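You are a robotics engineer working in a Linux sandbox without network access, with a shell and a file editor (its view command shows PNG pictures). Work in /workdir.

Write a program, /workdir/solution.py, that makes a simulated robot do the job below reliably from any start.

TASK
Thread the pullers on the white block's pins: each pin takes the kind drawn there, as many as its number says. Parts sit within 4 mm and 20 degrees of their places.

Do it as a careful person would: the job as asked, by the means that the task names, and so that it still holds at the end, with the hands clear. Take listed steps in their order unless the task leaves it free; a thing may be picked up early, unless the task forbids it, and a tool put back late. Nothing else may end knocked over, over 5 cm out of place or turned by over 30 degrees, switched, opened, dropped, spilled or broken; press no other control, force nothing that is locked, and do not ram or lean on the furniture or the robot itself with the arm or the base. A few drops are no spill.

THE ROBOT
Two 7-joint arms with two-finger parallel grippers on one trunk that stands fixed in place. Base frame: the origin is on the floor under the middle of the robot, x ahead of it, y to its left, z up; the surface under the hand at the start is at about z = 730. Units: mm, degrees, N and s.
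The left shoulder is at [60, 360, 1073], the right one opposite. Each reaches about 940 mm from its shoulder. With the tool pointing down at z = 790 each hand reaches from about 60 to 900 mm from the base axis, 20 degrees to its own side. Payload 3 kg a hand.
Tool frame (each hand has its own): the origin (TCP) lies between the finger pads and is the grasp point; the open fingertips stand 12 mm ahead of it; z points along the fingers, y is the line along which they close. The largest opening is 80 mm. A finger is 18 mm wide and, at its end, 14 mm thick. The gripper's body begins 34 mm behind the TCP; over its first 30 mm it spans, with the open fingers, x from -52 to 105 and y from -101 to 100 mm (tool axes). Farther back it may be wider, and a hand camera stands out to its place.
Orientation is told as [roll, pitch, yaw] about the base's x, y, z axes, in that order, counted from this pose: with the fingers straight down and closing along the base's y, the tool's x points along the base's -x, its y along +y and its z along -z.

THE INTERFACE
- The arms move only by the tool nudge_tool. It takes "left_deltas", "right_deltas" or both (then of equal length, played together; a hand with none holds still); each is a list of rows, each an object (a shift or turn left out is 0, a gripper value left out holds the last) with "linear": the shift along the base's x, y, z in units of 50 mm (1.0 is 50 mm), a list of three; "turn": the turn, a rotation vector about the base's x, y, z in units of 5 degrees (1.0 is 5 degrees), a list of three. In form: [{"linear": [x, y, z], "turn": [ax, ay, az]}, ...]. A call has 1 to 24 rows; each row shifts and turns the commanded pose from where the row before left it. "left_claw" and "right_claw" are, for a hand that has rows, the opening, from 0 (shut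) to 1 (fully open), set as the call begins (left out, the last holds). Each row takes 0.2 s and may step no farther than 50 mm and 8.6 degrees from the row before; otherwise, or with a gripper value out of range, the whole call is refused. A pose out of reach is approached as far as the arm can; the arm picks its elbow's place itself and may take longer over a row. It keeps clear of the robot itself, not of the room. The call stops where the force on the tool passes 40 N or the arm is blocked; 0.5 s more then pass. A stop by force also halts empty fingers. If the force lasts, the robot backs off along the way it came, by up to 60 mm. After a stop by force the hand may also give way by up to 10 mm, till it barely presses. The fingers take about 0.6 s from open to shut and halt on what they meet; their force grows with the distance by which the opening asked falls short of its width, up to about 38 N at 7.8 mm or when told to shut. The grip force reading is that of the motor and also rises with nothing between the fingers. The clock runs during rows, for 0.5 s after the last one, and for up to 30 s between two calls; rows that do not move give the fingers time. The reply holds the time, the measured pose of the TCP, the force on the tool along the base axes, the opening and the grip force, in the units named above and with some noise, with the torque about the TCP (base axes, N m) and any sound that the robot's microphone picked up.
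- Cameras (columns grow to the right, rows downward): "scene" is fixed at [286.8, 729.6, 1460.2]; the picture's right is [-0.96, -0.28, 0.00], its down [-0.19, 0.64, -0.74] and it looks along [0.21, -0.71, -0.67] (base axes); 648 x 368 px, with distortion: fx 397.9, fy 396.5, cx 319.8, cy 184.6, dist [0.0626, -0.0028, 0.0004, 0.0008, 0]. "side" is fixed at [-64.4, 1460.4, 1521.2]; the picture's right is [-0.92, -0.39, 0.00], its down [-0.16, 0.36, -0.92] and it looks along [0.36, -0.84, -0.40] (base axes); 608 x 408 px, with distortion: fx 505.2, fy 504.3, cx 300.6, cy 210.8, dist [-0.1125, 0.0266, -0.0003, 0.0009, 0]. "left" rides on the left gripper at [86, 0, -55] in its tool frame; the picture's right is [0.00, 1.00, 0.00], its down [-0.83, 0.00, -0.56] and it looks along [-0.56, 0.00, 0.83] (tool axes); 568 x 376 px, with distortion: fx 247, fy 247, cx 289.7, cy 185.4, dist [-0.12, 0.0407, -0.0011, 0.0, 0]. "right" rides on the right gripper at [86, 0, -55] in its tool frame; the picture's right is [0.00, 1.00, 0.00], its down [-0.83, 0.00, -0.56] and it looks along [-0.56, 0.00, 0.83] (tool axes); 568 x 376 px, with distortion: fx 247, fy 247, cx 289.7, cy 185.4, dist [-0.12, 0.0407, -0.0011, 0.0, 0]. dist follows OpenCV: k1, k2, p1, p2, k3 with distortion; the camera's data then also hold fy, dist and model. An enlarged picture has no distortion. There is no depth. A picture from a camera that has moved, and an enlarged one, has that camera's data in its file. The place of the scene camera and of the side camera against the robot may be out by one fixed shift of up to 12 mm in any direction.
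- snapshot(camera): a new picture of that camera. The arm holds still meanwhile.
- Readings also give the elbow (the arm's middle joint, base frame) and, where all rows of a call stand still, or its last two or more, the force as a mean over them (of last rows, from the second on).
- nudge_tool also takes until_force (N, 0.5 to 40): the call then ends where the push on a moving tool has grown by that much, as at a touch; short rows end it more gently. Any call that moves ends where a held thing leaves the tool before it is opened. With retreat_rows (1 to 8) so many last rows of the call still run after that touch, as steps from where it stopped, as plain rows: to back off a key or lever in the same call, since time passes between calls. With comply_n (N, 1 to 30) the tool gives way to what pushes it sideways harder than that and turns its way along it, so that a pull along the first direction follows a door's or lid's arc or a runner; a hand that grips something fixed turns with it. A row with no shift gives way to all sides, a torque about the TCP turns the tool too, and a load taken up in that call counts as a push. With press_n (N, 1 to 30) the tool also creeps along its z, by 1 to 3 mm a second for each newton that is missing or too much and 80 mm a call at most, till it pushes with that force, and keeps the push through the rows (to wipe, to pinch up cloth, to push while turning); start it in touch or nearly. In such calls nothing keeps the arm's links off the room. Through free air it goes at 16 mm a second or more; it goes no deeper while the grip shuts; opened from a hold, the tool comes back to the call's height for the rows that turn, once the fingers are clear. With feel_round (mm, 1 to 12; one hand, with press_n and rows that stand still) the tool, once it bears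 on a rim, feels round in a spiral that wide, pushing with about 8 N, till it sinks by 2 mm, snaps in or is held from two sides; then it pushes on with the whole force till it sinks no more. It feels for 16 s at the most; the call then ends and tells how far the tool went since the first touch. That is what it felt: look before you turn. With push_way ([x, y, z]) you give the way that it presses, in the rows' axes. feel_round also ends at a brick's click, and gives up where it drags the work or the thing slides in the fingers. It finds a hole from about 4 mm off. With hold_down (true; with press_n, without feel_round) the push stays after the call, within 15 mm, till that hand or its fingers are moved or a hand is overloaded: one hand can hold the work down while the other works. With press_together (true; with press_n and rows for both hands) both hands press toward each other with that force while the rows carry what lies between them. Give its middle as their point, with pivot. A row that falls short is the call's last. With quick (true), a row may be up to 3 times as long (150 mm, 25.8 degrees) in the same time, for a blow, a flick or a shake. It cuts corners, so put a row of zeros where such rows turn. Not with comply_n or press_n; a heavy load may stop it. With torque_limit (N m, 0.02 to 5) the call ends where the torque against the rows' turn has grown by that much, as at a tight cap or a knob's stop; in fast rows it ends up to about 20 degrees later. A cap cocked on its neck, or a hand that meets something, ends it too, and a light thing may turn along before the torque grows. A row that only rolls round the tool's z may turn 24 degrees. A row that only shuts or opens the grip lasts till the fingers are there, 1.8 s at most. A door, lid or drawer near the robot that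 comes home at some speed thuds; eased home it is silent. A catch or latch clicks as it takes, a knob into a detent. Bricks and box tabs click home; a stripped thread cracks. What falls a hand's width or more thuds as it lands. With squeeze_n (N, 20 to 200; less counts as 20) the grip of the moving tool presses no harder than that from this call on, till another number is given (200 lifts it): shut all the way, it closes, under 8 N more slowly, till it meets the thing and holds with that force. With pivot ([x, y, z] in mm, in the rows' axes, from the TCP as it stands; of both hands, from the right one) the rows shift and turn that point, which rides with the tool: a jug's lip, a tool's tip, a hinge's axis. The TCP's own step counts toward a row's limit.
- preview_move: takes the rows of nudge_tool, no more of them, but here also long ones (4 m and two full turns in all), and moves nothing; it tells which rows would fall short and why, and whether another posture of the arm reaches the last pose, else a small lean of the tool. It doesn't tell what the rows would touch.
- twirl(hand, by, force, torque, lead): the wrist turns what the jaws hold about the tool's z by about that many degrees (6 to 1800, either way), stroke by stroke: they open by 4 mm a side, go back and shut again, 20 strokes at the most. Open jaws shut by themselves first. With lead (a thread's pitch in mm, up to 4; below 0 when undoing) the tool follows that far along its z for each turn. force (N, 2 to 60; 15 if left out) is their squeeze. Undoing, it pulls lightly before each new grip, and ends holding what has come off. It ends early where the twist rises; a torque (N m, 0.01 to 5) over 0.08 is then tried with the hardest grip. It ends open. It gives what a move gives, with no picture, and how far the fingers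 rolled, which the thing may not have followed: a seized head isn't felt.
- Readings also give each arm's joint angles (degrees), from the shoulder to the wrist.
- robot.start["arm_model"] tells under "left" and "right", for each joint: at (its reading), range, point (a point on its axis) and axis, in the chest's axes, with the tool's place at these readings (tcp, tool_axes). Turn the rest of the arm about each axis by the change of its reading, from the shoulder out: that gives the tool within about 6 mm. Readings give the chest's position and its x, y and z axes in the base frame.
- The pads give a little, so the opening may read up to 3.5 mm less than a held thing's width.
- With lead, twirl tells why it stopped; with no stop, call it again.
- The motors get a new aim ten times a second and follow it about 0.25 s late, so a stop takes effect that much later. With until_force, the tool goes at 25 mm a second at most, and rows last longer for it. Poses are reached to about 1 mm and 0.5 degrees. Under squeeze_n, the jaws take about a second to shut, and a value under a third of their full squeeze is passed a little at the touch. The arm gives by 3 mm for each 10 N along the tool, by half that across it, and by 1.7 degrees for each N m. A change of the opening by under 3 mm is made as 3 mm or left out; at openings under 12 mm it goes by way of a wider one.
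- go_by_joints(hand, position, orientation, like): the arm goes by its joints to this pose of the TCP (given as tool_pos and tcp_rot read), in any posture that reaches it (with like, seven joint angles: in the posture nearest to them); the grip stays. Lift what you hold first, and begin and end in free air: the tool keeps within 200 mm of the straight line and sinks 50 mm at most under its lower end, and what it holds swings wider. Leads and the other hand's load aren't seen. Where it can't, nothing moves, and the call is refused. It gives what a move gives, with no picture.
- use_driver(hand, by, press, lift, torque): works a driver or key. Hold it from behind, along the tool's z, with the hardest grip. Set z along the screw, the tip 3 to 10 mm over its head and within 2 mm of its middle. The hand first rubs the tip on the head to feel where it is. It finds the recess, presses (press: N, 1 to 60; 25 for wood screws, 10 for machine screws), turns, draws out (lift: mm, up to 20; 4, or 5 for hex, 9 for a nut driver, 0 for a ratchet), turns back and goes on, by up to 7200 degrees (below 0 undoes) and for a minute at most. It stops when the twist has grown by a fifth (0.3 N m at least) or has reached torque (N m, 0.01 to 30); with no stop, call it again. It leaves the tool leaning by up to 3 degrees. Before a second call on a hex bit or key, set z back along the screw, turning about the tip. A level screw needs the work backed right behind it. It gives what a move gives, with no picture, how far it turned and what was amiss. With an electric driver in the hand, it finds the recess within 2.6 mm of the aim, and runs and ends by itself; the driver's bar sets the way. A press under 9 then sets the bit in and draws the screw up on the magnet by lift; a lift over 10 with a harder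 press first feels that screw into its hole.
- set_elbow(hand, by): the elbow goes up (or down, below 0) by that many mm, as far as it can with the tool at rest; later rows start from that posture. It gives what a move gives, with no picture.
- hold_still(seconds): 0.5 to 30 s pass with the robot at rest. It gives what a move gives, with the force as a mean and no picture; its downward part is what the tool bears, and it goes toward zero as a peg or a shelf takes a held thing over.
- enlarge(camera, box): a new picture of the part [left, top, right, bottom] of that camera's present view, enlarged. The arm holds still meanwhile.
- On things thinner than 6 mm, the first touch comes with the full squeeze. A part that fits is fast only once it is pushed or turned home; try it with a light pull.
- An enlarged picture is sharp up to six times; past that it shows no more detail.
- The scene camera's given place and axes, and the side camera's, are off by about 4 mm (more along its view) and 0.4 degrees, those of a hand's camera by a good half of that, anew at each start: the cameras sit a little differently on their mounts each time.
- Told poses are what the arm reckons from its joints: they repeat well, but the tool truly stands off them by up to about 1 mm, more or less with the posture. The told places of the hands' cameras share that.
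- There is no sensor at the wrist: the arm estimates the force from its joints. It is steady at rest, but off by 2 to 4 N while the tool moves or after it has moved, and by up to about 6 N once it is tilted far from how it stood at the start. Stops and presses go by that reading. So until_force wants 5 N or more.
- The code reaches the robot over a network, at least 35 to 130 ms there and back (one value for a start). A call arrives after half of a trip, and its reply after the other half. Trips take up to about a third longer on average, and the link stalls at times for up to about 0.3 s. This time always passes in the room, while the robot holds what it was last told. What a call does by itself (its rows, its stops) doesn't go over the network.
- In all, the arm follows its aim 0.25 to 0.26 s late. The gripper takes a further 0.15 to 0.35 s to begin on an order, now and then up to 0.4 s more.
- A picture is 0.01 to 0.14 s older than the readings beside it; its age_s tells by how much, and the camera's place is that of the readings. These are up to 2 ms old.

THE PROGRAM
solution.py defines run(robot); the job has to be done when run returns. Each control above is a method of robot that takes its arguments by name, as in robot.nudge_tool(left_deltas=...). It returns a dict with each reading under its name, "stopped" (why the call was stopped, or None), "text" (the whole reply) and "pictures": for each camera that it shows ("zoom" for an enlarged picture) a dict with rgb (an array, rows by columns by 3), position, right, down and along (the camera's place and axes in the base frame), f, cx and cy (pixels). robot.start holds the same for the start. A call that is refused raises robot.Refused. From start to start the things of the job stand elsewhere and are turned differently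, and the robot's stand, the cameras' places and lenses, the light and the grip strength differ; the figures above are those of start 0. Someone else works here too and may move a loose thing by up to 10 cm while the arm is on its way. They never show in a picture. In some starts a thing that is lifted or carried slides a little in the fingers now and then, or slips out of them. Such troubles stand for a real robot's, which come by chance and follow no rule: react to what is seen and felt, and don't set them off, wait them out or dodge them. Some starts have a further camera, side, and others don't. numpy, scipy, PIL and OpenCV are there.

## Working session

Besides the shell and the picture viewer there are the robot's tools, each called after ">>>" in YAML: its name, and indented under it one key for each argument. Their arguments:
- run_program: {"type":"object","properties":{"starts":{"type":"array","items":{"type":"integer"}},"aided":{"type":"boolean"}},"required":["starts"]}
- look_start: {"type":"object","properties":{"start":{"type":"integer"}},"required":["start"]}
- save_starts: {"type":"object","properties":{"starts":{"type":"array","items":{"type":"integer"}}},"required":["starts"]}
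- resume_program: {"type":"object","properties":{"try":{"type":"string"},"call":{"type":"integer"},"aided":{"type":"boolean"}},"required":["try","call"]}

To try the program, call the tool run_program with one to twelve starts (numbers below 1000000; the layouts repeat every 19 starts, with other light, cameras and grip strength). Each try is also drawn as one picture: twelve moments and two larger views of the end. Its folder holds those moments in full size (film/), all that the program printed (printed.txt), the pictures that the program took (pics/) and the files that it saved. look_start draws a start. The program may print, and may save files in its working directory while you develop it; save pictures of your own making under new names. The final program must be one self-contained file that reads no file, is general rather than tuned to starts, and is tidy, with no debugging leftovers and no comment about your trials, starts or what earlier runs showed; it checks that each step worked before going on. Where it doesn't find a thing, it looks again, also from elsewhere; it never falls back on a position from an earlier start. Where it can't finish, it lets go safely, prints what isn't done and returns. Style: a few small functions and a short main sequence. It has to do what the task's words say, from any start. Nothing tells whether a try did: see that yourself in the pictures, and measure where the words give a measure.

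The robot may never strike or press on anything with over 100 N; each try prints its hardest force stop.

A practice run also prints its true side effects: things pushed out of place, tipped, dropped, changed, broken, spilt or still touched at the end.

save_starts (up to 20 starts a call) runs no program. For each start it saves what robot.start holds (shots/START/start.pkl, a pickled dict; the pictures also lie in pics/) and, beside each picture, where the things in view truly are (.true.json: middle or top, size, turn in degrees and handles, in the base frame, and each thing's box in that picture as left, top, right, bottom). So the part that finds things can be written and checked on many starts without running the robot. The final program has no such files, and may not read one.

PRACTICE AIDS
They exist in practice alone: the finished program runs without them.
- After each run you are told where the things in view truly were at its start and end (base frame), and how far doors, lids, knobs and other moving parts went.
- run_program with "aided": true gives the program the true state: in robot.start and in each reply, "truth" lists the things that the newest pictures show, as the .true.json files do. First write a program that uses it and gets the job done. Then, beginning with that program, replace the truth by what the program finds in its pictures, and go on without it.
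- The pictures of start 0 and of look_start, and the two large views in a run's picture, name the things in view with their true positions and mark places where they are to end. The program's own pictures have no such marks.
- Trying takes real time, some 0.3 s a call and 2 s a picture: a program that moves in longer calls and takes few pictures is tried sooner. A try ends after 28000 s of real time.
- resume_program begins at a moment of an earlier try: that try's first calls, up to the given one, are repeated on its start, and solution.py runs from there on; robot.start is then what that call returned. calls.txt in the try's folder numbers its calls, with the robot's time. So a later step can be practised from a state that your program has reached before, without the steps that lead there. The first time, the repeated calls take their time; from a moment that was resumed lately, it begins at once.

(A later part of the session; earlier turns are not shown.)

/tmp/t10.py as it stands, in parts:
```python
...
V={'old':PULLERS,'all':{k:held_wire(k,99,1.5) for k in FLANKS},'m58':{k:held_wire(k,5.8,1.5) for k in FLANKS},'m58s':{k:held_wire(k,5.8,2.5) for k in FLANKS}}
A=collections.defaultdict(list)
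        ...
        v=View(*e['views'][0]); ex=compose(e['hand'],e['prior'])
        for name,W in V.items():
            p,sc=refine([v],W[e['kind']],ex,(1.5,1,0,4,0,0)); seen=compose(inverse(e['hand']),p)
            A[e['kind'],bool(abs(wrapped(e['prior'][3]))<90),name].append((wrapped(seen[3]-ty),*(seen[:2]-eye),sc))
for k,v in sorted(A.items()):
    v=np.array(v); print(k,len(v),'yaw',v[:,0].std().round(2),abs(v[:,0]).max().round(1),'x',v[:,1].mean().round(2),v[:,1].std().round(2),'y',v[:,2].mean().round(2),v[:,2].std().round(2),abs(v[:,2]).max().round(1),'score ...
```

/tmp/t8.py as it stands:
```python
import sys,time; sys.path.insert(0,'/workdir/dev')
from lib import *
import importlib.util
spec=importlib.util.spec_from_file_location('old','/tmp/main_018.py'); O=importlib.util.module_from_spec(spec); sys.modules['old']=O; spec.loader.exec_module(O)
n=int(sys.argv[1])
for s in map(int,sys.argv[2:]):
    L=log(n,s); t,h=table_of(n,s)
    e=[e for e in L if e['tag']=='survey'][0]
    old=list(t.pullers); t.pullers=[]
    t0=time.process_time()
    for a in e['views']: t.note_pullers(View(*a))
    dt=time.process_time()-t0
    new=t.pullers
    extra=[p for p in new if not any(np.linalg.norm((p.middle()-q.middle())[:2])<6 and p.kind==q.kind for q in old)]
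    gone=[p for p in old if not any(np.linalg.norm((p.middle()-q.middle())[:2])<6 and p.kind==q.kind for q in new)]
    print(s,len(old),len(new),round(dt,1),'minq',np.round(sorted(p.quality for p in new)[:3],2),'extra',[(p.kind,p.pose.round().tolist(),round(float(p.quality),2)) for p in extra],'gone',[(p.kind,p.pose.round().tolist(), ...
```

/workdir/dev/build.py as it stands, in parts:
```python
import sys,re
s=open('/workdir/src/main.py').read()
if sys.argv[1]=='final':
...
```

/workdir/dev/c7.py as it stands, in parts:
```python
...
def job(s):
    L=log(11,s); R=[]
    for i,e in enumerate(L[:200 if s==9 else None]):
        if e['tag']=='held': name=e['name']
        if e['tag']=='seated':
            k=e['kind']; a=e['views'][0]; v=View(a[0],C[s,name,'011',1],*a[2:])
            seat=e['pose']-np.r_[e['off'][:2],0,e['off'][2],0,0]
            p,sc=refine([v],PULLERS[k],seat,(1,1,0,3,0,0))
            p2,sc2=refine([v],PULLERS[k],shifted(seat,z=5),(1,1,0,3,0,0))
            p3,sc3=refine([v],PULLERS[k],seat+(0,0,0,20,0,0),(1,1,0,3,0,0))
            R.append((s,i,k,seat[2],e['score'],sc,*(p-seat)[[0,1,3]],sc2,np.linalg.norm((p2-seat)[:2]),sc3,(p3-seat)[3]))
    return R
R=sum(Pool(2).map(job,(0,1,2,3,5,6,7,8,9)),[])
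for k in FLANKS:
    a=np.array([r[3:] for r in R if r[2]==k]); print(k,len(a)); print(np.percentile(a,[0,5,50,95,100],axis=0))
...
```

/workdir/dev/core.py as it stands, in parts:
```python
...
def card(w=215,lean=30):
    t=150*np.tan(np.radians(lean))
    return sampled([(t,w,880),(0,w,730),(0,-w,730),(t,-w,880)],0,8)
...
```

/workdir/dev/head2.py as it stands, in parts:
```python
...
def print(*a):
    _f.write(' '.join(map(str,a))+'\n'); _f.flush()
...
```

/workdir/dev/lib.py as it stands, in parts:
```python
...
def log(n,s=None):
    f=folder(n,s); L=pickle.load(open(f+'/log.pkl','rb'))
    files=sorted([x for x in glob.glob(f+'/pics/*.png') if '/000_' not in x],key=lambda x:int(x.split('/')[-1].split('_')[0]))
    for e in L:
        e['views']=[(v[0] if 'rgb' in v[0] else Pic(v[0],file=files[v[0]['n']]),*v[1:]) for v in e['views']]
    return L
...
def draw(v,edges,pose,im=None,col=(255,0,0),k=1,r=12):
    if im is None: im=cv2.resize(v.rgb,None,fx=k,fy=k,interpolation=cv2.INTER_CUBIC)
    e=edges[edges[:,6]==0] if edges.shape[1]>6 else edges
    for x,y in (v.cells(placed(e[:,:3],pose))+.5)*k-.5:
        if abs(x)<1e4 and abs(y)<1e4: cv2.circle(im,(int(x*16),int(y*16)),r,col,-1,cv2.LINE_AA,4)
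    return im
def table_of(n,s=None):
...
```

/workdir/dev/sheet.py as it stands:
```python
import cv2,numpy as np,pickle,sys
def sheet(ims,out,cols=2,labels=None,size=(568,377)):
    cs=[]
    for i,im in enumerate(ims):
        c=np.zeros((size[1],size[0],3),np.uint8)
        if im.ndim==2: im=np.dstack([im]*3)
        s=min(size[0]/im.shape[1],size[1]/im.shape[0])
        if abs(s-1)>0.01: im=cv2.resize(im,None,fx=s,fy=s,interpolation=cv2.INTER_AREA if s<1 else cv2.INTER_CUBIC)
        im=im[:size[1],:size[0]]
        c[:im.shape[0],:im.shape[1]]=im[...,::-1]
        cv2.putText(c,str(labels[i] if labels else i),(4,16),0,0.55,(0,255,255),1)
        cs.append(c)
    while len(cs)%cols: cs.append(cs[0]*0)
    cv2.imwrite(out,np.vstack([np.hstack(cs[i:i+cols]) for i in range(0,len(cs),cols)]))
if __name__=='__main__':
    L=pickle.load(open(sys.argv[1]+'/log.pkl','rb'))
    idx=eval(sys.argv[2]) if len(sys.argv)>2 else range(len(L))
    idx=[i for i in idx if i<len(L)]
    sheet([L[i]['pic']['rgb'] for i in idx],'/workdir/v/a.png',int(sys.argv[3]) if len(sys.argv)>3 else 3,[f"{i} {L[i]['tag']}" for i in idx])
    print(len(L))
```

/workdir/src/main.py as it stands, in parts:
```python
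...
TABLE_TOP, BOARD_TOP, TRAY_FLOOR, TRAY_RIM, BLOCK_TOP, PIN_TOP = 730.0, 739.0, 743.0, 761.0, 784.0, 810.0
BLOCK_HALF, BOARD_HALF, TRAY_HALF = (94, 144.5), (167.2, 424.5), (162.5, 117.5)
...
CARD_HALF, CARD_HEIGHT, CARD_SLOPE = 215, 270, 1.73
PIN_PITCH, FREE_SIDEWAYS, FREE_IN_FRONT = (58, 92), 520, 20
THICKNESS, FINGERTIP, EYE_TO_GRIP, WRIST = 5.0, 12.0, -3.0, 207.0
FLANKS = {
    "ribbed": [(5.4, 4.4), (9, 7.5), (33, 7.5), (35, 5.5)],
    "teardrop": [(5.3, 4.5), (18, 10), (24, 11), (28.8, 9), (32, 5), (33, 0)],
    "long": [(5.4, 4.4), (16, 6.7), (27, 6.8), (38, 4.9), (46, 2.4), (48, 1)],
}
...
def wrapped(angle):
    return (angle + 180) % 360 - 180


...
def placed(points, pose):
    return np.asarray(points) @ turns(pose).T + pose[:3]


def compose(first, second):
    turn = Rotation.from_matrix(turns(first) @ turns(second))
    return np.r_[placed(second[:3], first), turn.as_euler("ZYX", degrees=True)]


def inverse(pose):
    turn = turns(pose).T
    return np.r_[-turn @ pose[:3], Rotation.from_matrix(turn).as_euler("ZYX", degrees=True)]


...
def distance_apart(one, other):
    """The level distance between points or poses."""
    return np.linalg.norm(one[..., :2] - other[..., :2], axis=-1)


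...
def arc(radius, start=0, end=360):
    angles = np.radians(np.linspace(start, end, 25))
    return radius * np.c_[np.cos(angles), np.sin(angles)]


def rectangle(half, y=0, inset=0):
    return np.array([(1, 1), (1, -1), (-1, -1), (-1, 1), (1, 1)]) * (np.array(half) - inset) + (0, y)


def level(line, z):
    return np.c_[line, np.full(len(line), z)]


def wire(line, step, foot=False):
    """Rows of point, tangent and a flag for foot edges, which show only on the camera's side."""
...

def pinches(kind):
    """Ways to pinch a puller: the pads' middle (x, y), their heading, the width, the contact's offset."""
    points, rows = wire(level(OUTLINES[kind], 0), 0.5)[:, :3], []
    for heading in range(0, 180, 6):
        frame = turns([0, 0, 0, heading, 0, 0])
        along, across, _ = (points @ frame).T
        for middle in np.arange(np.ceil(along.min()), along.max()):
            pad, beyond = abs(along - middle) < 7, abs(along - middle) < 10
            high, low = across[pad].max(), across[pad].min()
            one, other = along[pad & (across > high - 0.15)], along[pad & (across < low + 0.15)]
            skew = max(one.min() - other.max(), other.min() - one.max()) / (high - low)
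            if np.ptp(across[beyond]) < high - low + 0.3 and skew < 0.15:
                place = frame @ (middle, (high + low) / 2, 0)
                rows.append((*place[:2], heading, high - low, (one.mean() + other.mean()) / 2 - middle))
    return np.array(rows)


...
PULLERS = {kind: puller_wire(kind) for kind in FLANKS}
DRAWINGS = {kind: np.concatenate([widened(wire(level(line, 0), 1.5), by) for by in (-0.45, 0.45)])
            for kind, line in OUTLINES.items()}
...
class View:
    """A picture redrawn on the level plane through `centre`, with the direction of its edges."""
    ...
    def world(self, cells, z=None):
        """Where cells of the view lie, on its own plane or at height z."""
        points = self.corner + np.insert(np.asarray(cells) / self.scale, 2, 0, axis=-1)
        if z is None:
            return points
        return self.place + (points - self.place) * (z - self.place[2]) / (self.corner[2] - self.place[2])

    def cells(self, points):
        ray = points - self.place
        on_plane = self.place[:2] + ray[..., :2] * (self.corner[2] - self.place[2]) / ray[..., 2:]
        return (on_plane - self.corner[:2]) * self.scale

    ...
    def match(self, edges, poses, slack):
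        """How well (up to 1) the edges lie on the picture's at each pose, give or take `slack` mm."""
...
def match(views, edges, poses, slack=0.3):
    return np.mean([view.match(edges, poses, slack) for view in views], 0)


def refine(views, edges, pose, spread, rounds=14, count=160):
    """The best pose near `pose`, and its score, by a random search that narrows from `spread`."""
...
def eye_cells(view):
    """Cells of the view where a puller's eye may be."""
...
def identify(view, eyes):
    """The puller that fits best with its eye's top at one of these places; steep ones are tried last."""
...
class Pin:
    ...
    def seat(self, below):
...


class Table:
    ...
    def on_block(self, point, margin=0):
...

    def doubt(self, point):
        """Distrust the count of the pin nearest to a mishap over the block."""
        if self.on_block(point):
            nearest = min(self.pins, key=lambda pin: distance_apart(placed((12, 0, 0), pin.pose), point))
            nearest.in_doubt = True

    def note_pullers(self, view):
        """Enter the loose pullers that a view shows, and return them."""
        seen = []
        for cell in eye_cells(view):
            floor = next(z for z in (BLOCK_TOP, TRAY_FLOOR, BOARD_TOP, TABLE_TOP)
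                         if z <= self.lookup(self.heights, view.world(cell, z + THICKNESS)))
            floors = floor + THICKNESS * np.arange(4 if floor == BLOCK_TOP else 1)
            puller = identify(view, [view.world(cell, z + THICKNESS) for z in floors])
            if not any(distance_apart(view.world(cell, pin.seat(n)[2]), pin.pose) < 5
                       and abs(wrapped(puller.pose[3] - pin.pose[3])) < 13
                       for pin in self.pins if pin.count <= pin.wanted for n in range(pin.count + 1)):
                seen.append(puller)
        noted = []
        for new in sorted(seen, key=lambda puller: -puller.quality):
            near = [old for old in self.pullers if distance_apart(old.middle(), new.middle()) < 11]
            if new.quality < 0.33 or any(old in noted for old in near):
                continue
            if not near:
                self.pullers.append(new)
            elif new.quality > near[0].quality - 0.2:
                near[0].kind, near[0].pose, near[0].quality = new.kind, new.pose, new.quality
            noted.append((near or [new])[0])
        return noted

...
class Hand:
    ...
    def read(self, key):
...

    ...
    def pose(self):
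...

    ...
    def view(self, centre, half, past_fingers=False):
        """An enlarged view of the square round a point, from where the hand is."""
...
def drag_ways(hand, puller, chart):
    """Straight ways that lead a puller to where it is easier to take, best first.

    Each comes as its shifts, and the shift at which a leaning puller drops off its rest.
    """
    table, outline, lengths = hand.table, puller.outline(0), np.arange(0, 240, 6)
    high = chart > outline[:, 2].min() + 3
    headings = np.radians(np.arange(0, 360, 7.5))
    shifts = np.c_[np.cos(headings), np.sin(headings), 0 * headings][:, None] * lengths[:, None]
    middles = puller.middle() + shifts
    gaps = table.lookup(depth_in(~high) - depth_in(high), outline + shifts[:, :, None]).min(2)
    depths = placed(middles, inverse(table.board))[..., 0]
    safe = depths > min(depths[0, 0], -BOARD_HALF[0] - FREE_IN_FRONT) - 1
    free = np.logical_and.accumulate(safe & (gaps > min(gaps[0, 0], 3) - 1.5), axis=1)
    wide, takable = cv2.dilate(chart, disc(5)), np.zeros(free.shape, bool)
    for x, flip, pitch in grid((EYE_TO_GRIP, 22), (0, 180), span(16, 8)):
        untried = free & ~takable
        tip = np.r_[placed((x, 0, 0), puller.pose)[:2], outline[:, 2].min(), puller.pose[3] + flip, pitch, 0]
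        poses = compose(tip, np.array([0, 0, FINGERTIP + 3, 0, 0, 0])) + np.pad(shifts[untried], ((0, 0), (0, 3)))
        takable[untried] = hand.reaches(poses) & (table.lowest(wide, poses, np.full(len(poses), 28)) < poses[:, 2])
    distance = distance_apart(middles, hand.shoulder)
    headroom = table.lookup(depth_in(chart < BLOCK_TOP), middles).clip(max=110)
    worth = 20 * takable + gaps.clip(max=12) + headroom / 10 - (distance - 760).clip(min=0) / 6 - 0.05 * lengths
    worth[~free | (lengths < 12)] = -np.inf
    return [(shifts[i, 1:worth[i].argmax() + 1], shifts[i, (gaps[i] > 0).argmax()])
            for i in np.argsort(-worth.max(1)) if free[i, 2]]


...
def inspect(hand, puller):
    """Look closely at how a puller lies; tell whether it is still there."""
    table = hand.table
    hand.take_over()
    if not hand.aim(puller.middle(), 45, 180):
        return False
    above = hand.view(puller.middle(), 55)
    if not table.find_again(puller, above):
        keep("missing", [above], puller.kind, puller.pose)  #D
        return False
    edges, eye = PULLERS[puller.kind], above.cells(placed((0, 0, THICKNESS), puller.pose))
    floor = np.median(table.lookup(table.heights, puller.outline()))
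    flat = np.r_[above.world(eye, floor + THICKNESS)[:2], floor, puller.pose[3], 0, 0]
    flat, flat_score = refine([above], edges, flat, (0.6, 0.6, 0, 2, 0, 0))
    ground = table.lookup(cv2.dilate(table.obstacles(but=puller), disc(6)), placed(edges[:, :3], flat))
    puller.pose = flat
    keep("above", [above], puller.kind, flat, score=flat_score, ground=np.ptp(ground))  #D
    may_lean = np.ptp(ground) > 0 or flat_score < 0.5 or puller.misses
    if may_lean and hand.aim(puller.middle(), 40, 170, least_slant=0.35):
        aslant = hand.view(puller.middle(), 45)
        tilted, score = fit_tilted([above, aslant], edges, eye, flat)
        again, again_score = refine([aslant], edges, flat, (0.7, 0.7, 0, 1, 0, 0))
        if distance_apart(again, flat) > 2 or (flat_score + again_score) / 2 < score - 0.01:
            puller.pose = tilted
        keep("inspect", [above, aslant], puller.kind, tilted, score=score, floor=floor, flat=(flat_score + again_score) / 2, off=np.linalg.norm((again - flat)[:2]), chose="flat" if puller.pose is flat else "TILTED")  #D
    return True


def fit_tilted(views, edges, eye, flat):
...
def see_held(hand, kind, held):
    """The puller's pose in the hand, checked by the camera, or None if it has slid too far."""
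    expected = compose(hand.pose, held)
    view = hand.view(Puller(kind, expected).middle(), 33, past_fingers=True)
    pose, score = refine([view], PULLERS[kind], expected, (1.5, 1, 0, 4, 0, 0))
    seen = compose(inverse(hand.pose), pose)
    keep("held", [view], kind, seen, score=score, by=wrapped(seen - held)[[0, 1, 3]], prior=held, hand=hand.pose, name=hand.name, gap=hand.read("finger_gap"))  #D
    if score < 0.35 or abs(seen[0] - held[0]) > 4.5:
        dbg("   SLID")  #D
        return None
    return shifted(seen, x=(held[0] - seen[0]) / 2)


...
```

View /workdir/v/a.png

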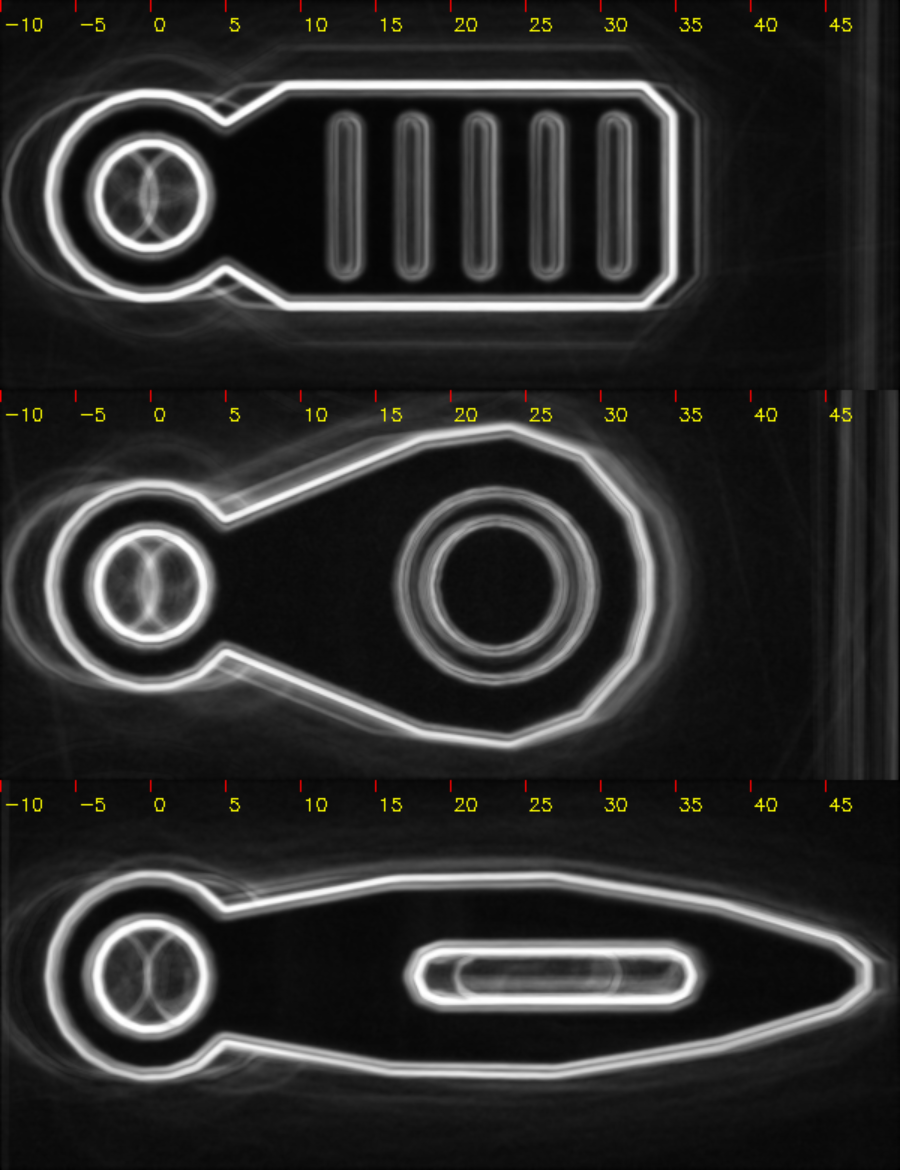

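```bash
cd /workdir; export OMP_NUM_THREADS=1; cat > /tmp/t11.py <<'EOF'
import sys,collections,re; sys.path.insert(0,'/workdir/dev')
from lib import *
exec(open('/tmp/t10.py').read().split('A=collections')[0].split('from lib import *')[1])
ims=[];lab=[]; S=[]; G=[]
for f in sorted(glob.glob('runs/01[689]_start*')):
    n=int(f[5:8]); s=int(f.split('start')[-1]); L=log(n,s)
    for e in L:
        if e['tag']!='held': continue
        v=View(*e['views'][0]); ex=compose(e['hand'],e['prior']); W=V['m58'][e['kind']]
        p,sc=refine([v],W,ex,(1.5,1,0,4,0,0)); seen=compose(inverse(e['hand']),p)
        eye=W[np.hypot(W[:,0],W[:,1])<7.2]; es=float(v.match(eye,p,.3)[0]); S.append((sc,es))
        if len(S)%5==0:
            q,qs=refine([v],W,compose(ex,np.array([9*(-1)**len(S),0,0,0,0,0.])),(1.5,1,0,4,0,0)); 
            if distance_apart(q,p)>3: G.append((qs,float(v.match(eye,q,.3)[0])))
        if e['score']<0.35 or abs(e['by'][0])>4.5 or sc<0.26:
            print(n,s,e['kind'],'old',round(e['score'],2),e['by'],'new',round(sc,2),'eye',round(es,2),wrapped(seen-e['prior'])[[0,1,3]])
            ims.append(draw(v,W,p,k=1,r=14)); lab.append(f'{n}/{s}')
print('true',np.percentile(S,[0,1,5,50],axis=0).T,'garbage',len(G),np.percentile(G,[50,90,99,100],axis=0).T)
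sheet(ims[:18],'v/a.png',6,lab[:18],size=(300,300))
EOF
timeout 560 python3 /tmp/t11.py
```

```text
16 1 ribbed old 0.36 [ 0.45  0.57 -1.76] new 0.22 eye 0.24 [ 1.6   1.12 -4.11]
16 17 ribbed old 0.39 [ 2.15  0.8  -2.45] new 0.24 eye 0.31 [ 1.3   0.34 -5.73]
16 18 ribbed old 0.65 [-3.   -0.59  0.67] new 0.24 eye 0.18 [-0.1   1.07  1.33]
16 2 teardrop old 0.32 [1.   1.14 6.74] new 0.28 eye 0.36 [0.83 1.55 3.55]
16 5 teardrop old 0.34 [-0.11  0.13 -1.32] new 0.27 eye 0.35 [ 0.53  0.56 -2.41]
16 8 teardrop old 0.32 [ 1.03  0.78 -4.06] new 0.27 eye 0.22 [-0.59  0.54 -1.45]
18 124 teardrop old 0.3 [ 1.41  0.57 -7.06] new 0.25 eye 0.34 [2.01 0.54 2.89]
18 124 long old 0.33 [0.32 1.35 2.67] new 0.28 eye 0.21 [0.34 1.25 2.86]
18 15 long old 0.35 [-1.02  0.61 -3.94] new 0.29 eye 0.37 [-0.17  0.54 -7.7 ]
19 126 ribbed old 0.38 [ 1.21  1.04 -3.16] new 0.22 eye 0.32 [ 0.39  0.53 -6.22]
19 126 teardrop old 0.33 [-0.1   1.08 -3.96] new 0.25 eye 0.34 [ 0.72  0.98 -3.9 ]
19 131 ribbed old 0.39 [ 0.63  0.76 -1.67] new 0.26 eye 0.31 [-0.1   0.75 -5.47]
19 131 teardrop old 0.34 [ 0.16  1.53 -0.91] new 0.32 eye 0.39 [-0.05  1.66 -2.22]
19 137 ribbed old 0.41 [ 0.03  0.55 -1.81] new 0.23 eye 0.2 [-0.8  -0.04 -4.57]
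true [[0.22 0.26 0.33 0.51]
 [0.18 0.24 0.31 0.49]] garbage 88 [[0.19 0.27 0.29 0.3 ]
 [0.1  0.17 0.23 0.23]]
```

View /workdir/v/a.png

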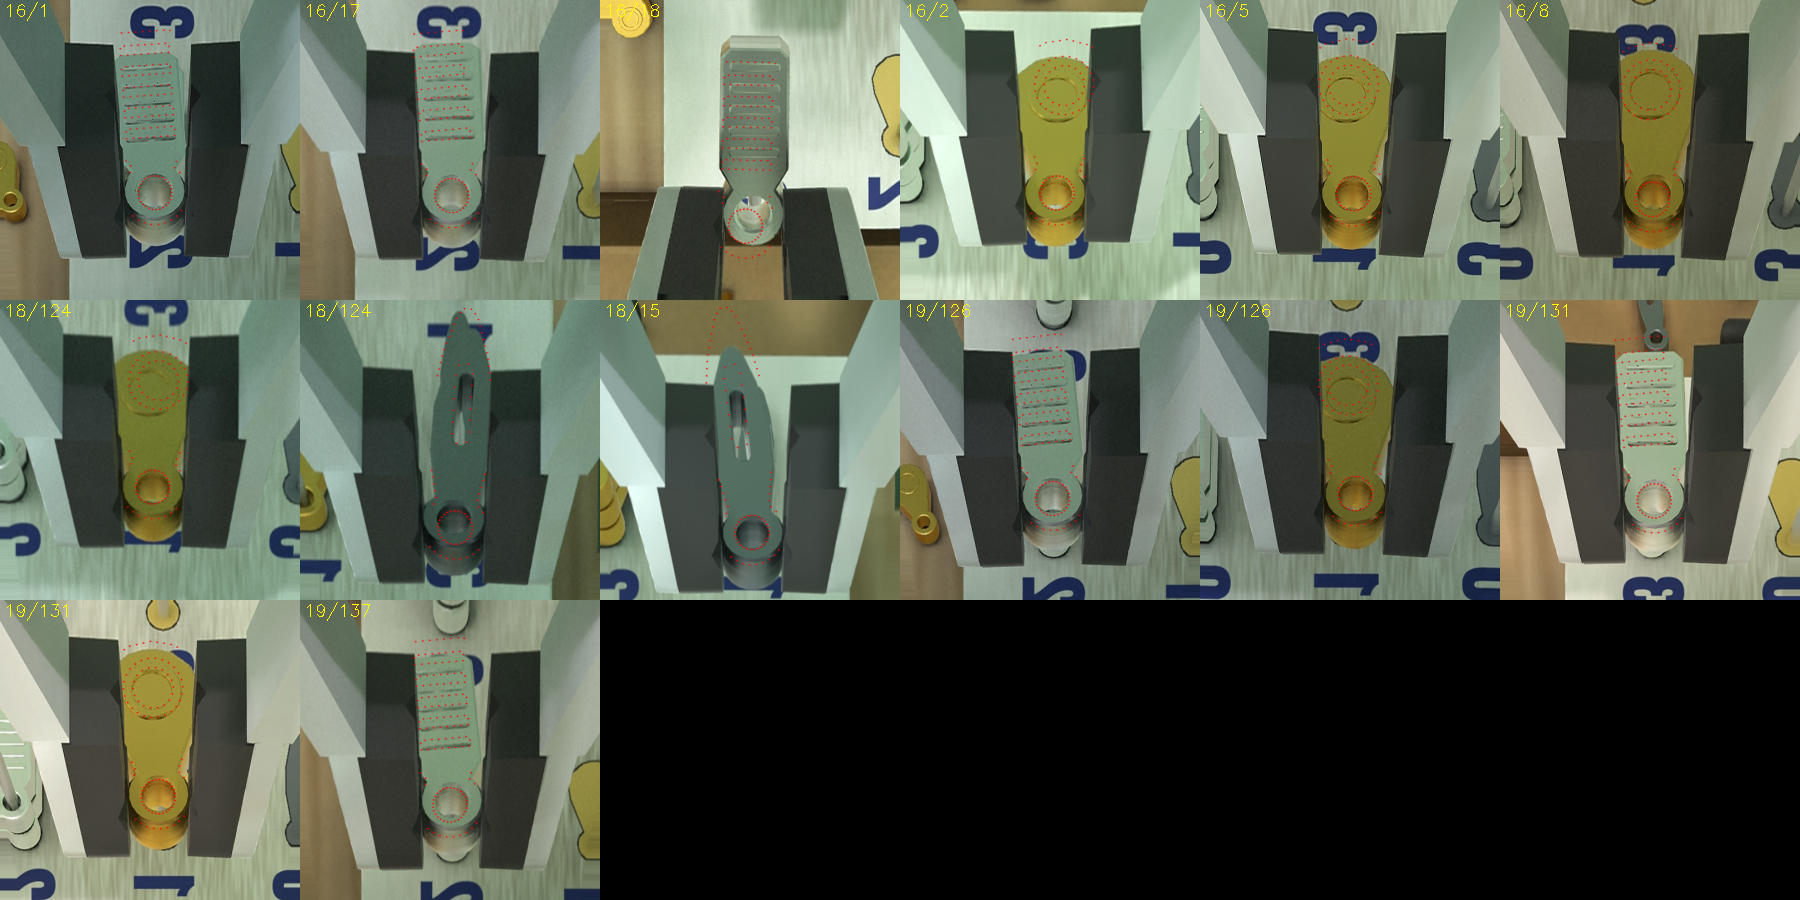

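```bash
cd /workdir; export OMP_NUM_THREADS=1; python3 - <<'EOF'
s=open('/tmp/t10.py').read()
a=s.index("        for name,W in V.items():"); b=s.index("for k,v in sorted(A.items())")
s=s[:a]+'''        k=e['kind']
        p0,s0=refine([v],PULLERS[k],ex,(1.5,1,0,4,0,0))
        p1,s1=refine([v],PULLERS[k],ex,(1.5,1,0,4,3,0))
        p2,s2=refine([v],V['m58'][k],np.r_[p1[:3],ex[3],p1[4:]],(.4,.4,0,4,2,0))
        p3,s3=refine([v],V['m58'][k],np.r_[p0[:3],ex[3],p0[4:]],(.4,.4,0,4,3,0))
        for name,(p,sc) in dict(A=(p1,s1),B=(p2,s2),C=(p3,s3),old=(p0,s0)).items():
            seen=compose(inverse(e['hand']),p)
            A[e['kind'],bool(abs(wrapped(e['prior'][3]))<90),name].append((wrapped(seen[3]-ty),*(seen[:2]-eye),sc))
'''+s[b:]
open('/tmp/t12.py','w').write(s)
EOF
(timeout 550 python3 /tmp/t12.py 16 15 > /tmp/a.txt 2>&1 &); timeout 550 python3 /tmp/t12.py 19 18; sleep 5; cat /tmp/a.txt
```

```text
('long', False, 'A') 44 yaw 0.54 1.8 x 0.58 1.05 y 0.15 0.94 2.3 score [0.63 0.64 0.7 ]
('long', False, 'B') 44 yaw 0.61 1.4 x 0.6 1.04 y 0.15 0.94 2.3 score [0.57 0.6  0.66]
('long', False, 'C') 44 yaw 0.66 1.4 x 0.6 1.04 y 0.16 0.93 2.3 score [0.57 0.59 0.66]
('long', False, 'old') 44 yaw 0.54 1.8 x 0.55 1.05 y 0.14 0.93 2.2 score [0.55 0.61 0.68]
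('long', True, 'A') 6 yaw 0.33 0.6 x 0.84 0.71 y 0.54 0.5 1.2 score [0.54 0.54 0.61]
('long', True, 'B') 6 yaw 0.34 0.6 x 0.8 0.71 y 0.51 0.5 1.1 score [0.48 0.48 0.54]
('long', True, 'C') 6 yaw 0.34 0.6 x 0.81 0.71 y 0.51 0.5 1.1 score [0.48 0.48 0.54]
('long', True, 'old') 6 yaw 0.36 0.7 x 0.84 0.71 y 0.55 0.49 1.2 score [0.52 0.52 0.61]
('ribbed', False, 'A') 100 yaw 0.52 3.3 x 0.58 1.02 y 0.3 0.98 2.7 score [0.6  0.61 0.67]
('ribbed', False, 'B') 100 yaw 0.56 3.0 x 0.59 1.02 y 0.31 0.98 2.7 score [0.38 0.45 0.55]
('ribbed', False, 'C') 100 yaw 0.56 3.0 x 0.59 1.02 y 0.31 0.98 2.7 score [0.37 0.44 0.55]
('ribbed', False, 'old') 100 yaw 0.52 3.3 x 0.57 1.02 y 0.3 0.98 2.6 score [0.53 0.6  0.66]
('ribbed', True, 'A') 92 yaw 1.33 6.3 x 0.51 0.81 y 0.5 0.57 1.8 score [0.44 0.48 0.55]
('ribbed', True, 'B') 92 yaw 0.62 1.7 x 0.69 0.82 y 0.5 0.55 1.8 score [0.28 0.33 0.39]
('ribbed', True, 'C') 92 yaw 0.63 1.7 x 0.69 0.82 y 0.5 0.55 1.8 score [0.28 0.33 0.39]
('ribbed', True, 'old') 92 yaw 1.36 6.2 x 0.48 0.8 y 0.52 0.58 1.8 score [0.38 0.43 0.52]
('teardrop', False, 'A') 63 yaw 0.57 3.0 x 0.66 1.16 y 0.16 0.87 2.1 score [0.57 0.6  0.68]
('teardrop', False, 'B') 63 yaw 0.51 3.3 x 0.64 1.16 y 0.18 0.86 2.2 score [0.44 0.49 0.58]
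('teardrop', False, 'C') 63 yaw 0.51 3.3 x 0.64 1.16 y 0.18 0.86 2.2 score [0.44 0.49 0.58]
('teardrop', False, 'old') 63 yaw 0.74 3.1 x 0.62 1.15 y 0.17 0.87 2.2 score [0.53 0.57 0.66]
('teardrop', True, 'A') 81 yaw 1.21 5.5 x 0.05 0.85 y 0.42 0.55 1.5 score [0.36 0.38 0.42]
('teardrop', True, 'B') 81 yaw 0.47 1.2 x 0.09 0.84 y 0.42 0.54 1.5 score [0.35 0.41 0.48]
('teardrop', True, 'C') 81 yaw 0.47 1.2 x 0.09 0.84 y 0.42 0.54 1.5 score [0.35 0.41 0.48]
('teardrop', True, 'old') 81 yaw 1.62 10.3 x 0.06 0.88 y 0.41 0.55 1.5 score [0.35 0.36 0.42]
('long', False, 'A') 39 yaw 0.38 1.1 x 0.41 1.27 y 0.27 0.93 1.9 score [0.61 0.63 0.69]
('long', False, 'B') 39 yaw 0.34 1.1 x 0.42 1.27 y 0.26 0.93 1.8 score [0.54 0.58 0.66]
('long', False, 'C') 39 yaw 0.37 1.2 x 0.42 1.27 y 0.26 0.93 1.8 score [0.54 0.58 0.66]
('long', False, 'old') 39 yaw 0.38 1.0 x 0.38 1.26 y 0.28 0.94 1.9 score [0.5  0.6  0.68]
('long', True, 'A') 8 yaw 0.37 0.8 x 0.4 1.24 y 0.45 0.65 1.4 score [0.57 0.57 0.63]
('long', True, 'B') 8 yaw 0.4 0.8 x 0.38 1.25 y 0.47 0.67 1.4 score [0.49 0.5  0.57]
('long', True, 'C') 8 yaw 0.39 0.8 x 0.38 1.25 y 0.47 0.67 1.4 score [0.49 0.5  0.57]
('long', True, 'old') 8 yaw 0.37 0.8 x 0.42 1.26 y 0.47 0.65 1.4 score [0.55 0.56 0.62]
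('ribbed', False, 'A') 87 yaw 0.46 2.7 x 0.51 1.23 y 0.3 1.0 2.2 score [0.56 0.58 0.65]
('ribbed', False, 'B') 87 yaw 0.5 2.8 x 0.51 1.24 y 0.31 0.99 2.1 score [0.4  0.44 0.51]
('ribbed', False, 'C') 87 yaw 0.5 2.8 x 0.51 1.24 y 0.31 0.99 2.1 score [0.4  0.44 0.51]
('ribbed', False, 'old') 87 yaw 0.46 2.7 x 0.51 1.23 y 0.3 1.0 2.2 score [0.55 0.57 0.63]
('ribbed', True, 'A') 86 yaw 1.26 6.9 x 0.6 0.91 y 0.61 0.63 1.9 score [0.38 0.49 0.58]
('ribbed', True, 'B') 86 yaw 0.53 1.2 x 0.77 0.93 y 0.6 0.62 1.9 score [0.33 0.36 0.41]
('ribbed', True, 'C') 86 yaw 0.55 1.7 x 0.78 0.93 y 0.61 0.62 1.9 score [0.32 0.34 0.41]
('ribbed', True, 'old') 86 yaw 1.25 6.0 x 0.51 0.97 y 0.62 0.64 2.3 score [0.36 0.42 0.55]
('teardrop', False, 'A') 57 yaw 0.48 1.3 x 0.5 1.04 y 0.15 1.14 2.8 score [0.58 0.59 0.66]
('teardrop', False, 'B') 57 yaw 0.44 1.2 x 0.49 1.04 y 0.17 1.12 3.0 score [0.47 0.5  0.56]
('teardrop', False, 'C') 57 yaw 0.44 1.2 x 0.49 1.04 y 0.17 1.12 3.0 score [0.47 0.5  0.56]
('teardrop', False, 'old') 57 yaw 0.53 1.2 x 0.47 1.03 y 0.15 1.14 2.9 score [0.47 0.58 0.64]
('teardrop', True, 'A') 74 yaw 1.11 3.8 x -0.01 1.01 y 0.71 0.56 1.8 score [0.37 0.38 0.43]
('teardrop', True, 'B') 74 yaw 0.42 1.4 x 0.03 1.0 y 0.72 0.55 1.9 score [0.42 0.43 0.49]
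('teardrop', True, 'C') 74 yaw 0.42 1.4 x 0.04 1.01 y 0.72 0.55 1.9 score [0.42 0.43 0.49]
('teardrop', True, 'old') 74 yaw 1.62 5.9 x -0.0 1.03 y 0.7 0.57 1.9 score [0.35 0.38 0.43]
```

```bash
cd /workdir; export OMP_NUM_THREADS=1; python3 - <<'EOF'
p='src/main.py'; s=open(p).read()
def R(a,b):
    global s
    assert s.count(a)==1,(s.count(a),a)
    s=s.replace(a,b)
R("""def pinches(kind):""",'''def face_wire(kind):
    """The edges that show between the fingers: the middle of the outline, and the ribs or the ring."""
    reliefs = {"ribbed": [rectangle((1, 5.2)) + (x, 0) for x in np.arange(13, 32, 4.5)],
               "teardrop": [arc(radius) + (23, 0) for radius in (4.3, 6.3)], "long": []}
    middle = PULLERS[kind][abs(PULLERS[kind][:, 1]) < 5.8]
    return np.concatenate([middle] + [wire(level(line, THICKNESS - 0.45), 1.5) for line in reliefs[kind]])


def pinches(kind):''')
R("""DRAWINGS = {""","""FACES = {kind: face_wire(kind) for kind in FLANKS}
DRAWINGS = {""")
R("""    pose, score = refine([view], PULLERS[kind], expected, (1.5, 1, 0, 4, 0, 0))
""","""    pose, score = refine([view], PULLERS[kind], expected, (1.5, 1, 0, 4, 3, 0))
    pose[3] = refine([view], FACES[kind], np.r_[pose[:3], expected[3], pose[4:]], (0.4, 0.4, 0, 4, 2, 0))[0][3]
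""")
R("if score < 0.35 or abs(seen[0] - held[0]) > 4.5:","if score < 0.33 or abs(seen[0] - held[0]) > 4.5:")
R("PIN_PITCH, FREE_SIDEWAYS, FREE_IN_FRONT = (58, 92), 520, 20","PIN_PITCH, FREE_SIDEWAYS, TABLE_IN_FRONT = (58, 92), 520, 42")
R("-BOARD_HALF[0] - FREE_IN_FRONT) - 1","22 - BOARD_HALF[0] - TABLE_IN_FRONT) - 1")
R('''    def doubt(self, point):''','''    def may_bear(self, point):
        """Tell whether a loose thing can lie there: not beyond the table's edge, nor up on the card."""
        on_table = placed(point, inverse(self.board))[0] > -BOARD_HALF[0] - TABLE_IN_FRONT - 5
        return on_table and (point[2] < BLOCK_TOP or self.on_block(point, 10))

    def is_seat(self, view, cell, yaw):
        """Tell whether an eye seen in a cell, with its tail so turned, belongs on a pin."""
        return any(distance_apart(view.world(cell, pin.seat(below)[2]), pin.pose) < 5
                   and abs(wrapped(yaw - pin.pose[3])) < 13
                   for pin in self.pins if pin.count <= pin.wanted for below in range(pin.count + 1))

    def doubt(self, point):''')
a=s.index("            floors = floor + THICKNESS * np.arange(4"); b=s.index("        noted = []\n")
s=s[:a]+'''            eyes = [view.world(cell, floor + THICKNESS * layer) for layer in range(1, 5 if floor == BLOCK_TOP else 2)]
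            puller = self.may_bear(eyes[0]) and identify(view, eyes)
            if puller and not self.is_seat(view, cell, puller.pose[3]):
                seen.append(puller)
'''+s[b:]
R('''chose="flat" if puller.pose is flat else "TILTED")  #D
    return True
''','''chose="flat" if puller.pose is flat else "TILTED")  #D
        return max(score, flat_score) > 0.33
    return True
''')
open(p,'w').write(s)
EOF
awk 'length>120 && !/#D$/ {print FILENAME":"NR": "length}' src/main.py
(timeout 500 python3 /tmp/t8.py 19 121 122 126 128 130 131 > /tmp/a.txt 2>&1 &) ; timeout 500 python3 /tmp/t8.py 19 132 133 134 135 136 137; sleep 10; cat /tmp/a.txt;  timeout 500 python3 /tmp/t8.py 18 15 125 27
```

```text
132 22 21 11.8 minq [0.34 0.56 0.58] extra [('ribbed', [780.0, 237.0, 740.0, 18.0, -22.0, 45.0], 0.34)] gone [('ribbed', [534.0, 17.0, 784.0, 81.0, -42.0, 1.0], 0.34), ('long', [778.0, 237.0, 740.0, 361.0, 6.0, 46.0], 0.35)]
133 20 20 8.7 minq [0.55 0.6  0.6 ] extra [] gone []
134 20 20 13.2 minq [0.42 0.55 0.57] extra [] gone []
135 20 20 12.5 minq [0.47 0.55 0.59] extra [] gone []
136 20 20 13.8 minq [0.43 0.46 0.53] extra [] gone []
137 20 20 10.1 minq [0.48 0.5  0.54] extra [] gone []
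121 21 20 13.4 minq [0.53 0.57 0.57] extra [] gone [('ribbed', [317.0, 256.0, 731.0, 308.0, 25.0, 43.0], 0.35)]
122 20 19 8.7 minq [0.33 0.51 0.53] extra [] gone [('teardrop', [729.0, -150.0, 731.0, 261.0, 1.0, 22.0], 0.41)]
126 20 20 10.8 minq [0.57 0.57 0.58] extra [] gone []
128 20 20 10.6 minq [0.53 0.58 0.59] extra [] gone []
130 22 20 14.2 minq [0.52 0.54 0.56] extra [] gone [('long', [343.0, -365.0, 730.0, 220.0, 15.0, 48.0], 0.34), ('long', [314.0, 272.0, 731.0, 283.0, 2.0, 30.0], 0.36)]
131 21 20 11.6 minq [0.45 0.53 0.56] extra [] gone [('long', [316.0, -320.0, 730.0, 61.0, 39.0, -30.0], 0.37)]
15 20 20 14.4 minq [0.5  0.51 0.54] extra [] gone []
125 20 20 11.8 minq [0.49 0.55 0.55] extra [] gone []
27 20 21 12.1 minq [0.34 0.36 0.44] extra [('ribbed', [531.0, -43.0, 784.0, 98.0, 44.0, 12.0], 0.34)] gone []
```

```bash
cd /workdir; export OMP_NUM_THREADS=1; cat > /tmp/t13.py <<'EOF'
import sys,time; sys.path.insert(0,'/workdir/dev')
from lib import *
ims=[];lab=[]
for n,s in ((16,8),(18,27),(18,122),(19,122)):
    L=log(n,s); t,h=table_of(n,s)
    e=[e for e in L if e['tag']=='survey'][0]
    for pt in ((727,-150,736),(726,-96,738)):
        pt=np.array(pt,float)
        for i,a in enumerate(e['views']):
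            v=View(*a); c=v.cells(pt)
            if (c>20).all() and (c<np.array(v.valid.shape[::-1])-20).all() and v.valid[int(c[1]),int(c[0])]:
                cs=[x for x in eye_cells(v) if np.linalg.norm(x-c)<6*v.scale]
                r=[identify(v,[v.world(x,735)]) for x in cs for _ in range(6)]
                print(n,s,pt[:2],i,(v.place-pt).round(),len(cs),[(p.kind[0],round(float(p.quality),2),int(p.pose[5])) for p in r])
                w=View(a[0],a[1],pt,45,4); ims.append(w.rgb); lab.append(f'{n}/{s} {i}')
sheet(ims[:24],'v/a.png',6,lab[:24],size=(300,300))
EOF
python3 /tmp/t13.py
```

```text
16 8 [ 727. -150.] 4 [ 36. -14. 374.] 1 [('t', 0.4, -40), ('t', 0.4, -41), ('t', 0.4, -41), ('t', 0.4, -41), ('t', 0.24, -48), ('t', 0.24, -48)]
16 8 [726. -96.] 4 [ 37. -68. 372.] 1 [('l', 0.49, 43), ('l', 0.49, 43), ('l', 0.49, 43), ('l', 0.5, 43), ('l', 0.49, 42), ('l', 0.49, 43)]
18 27 [ 727. -150.] 4 [ 30. -10. 373.] 1 [('t', 0.44, 23), ('t', 0.44, 22), ('t', 0.44, 22), ('t', 0.44, 23), ('t', 0.44, 23), ('t', 0.44, 23)]
18 27 [726. -96.] 4 [ 31. -64. 371.] 1 [('l', 0.55, -35), ('l', 0.53, 42), ('l', 0.53, 42), ('l', 0.53, 42), ('l', 0.53, 42), ('l', 0.55, -36)]
18 122 [ 727. -150.] 4 [ 32. -11. 379.] 1 [('t', 0.4, 20), ('t', 0.4, 20), ('t', 0.4, 20), ('t', 0.4, 20), ('t', 0.4, 20), ('t', 0.4, 20)]
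18 122 [726. -96.] 4 [ 33. -65. 377.] 1 [('l', 0.54, 43), ('l', 0.53, 43), ('l', 0.54, 43), ('l', 0.53, 43), ('l', 0.54, 43), ('l', 0.53, 43)]
19 122 [ 727. -150.] 4 [ 31.  -7. 379.] 1 [('t', 0.27, -49), ('t', 0.25, -49), ('t', 0.27, -49), ('t', 0.28, -49), ('t', 0.41, 22), ('t', 0.27, -49)]
19 122 [726. -96.] 4 [ 32. -61. 377.] 1 [('l', 0.51, 42), ('l', 0.5, 42), ('l', 0.51, 43), ('l', 0.51, 43), ('l', 0.51, 43), ('l', 0.5, 43)]
```

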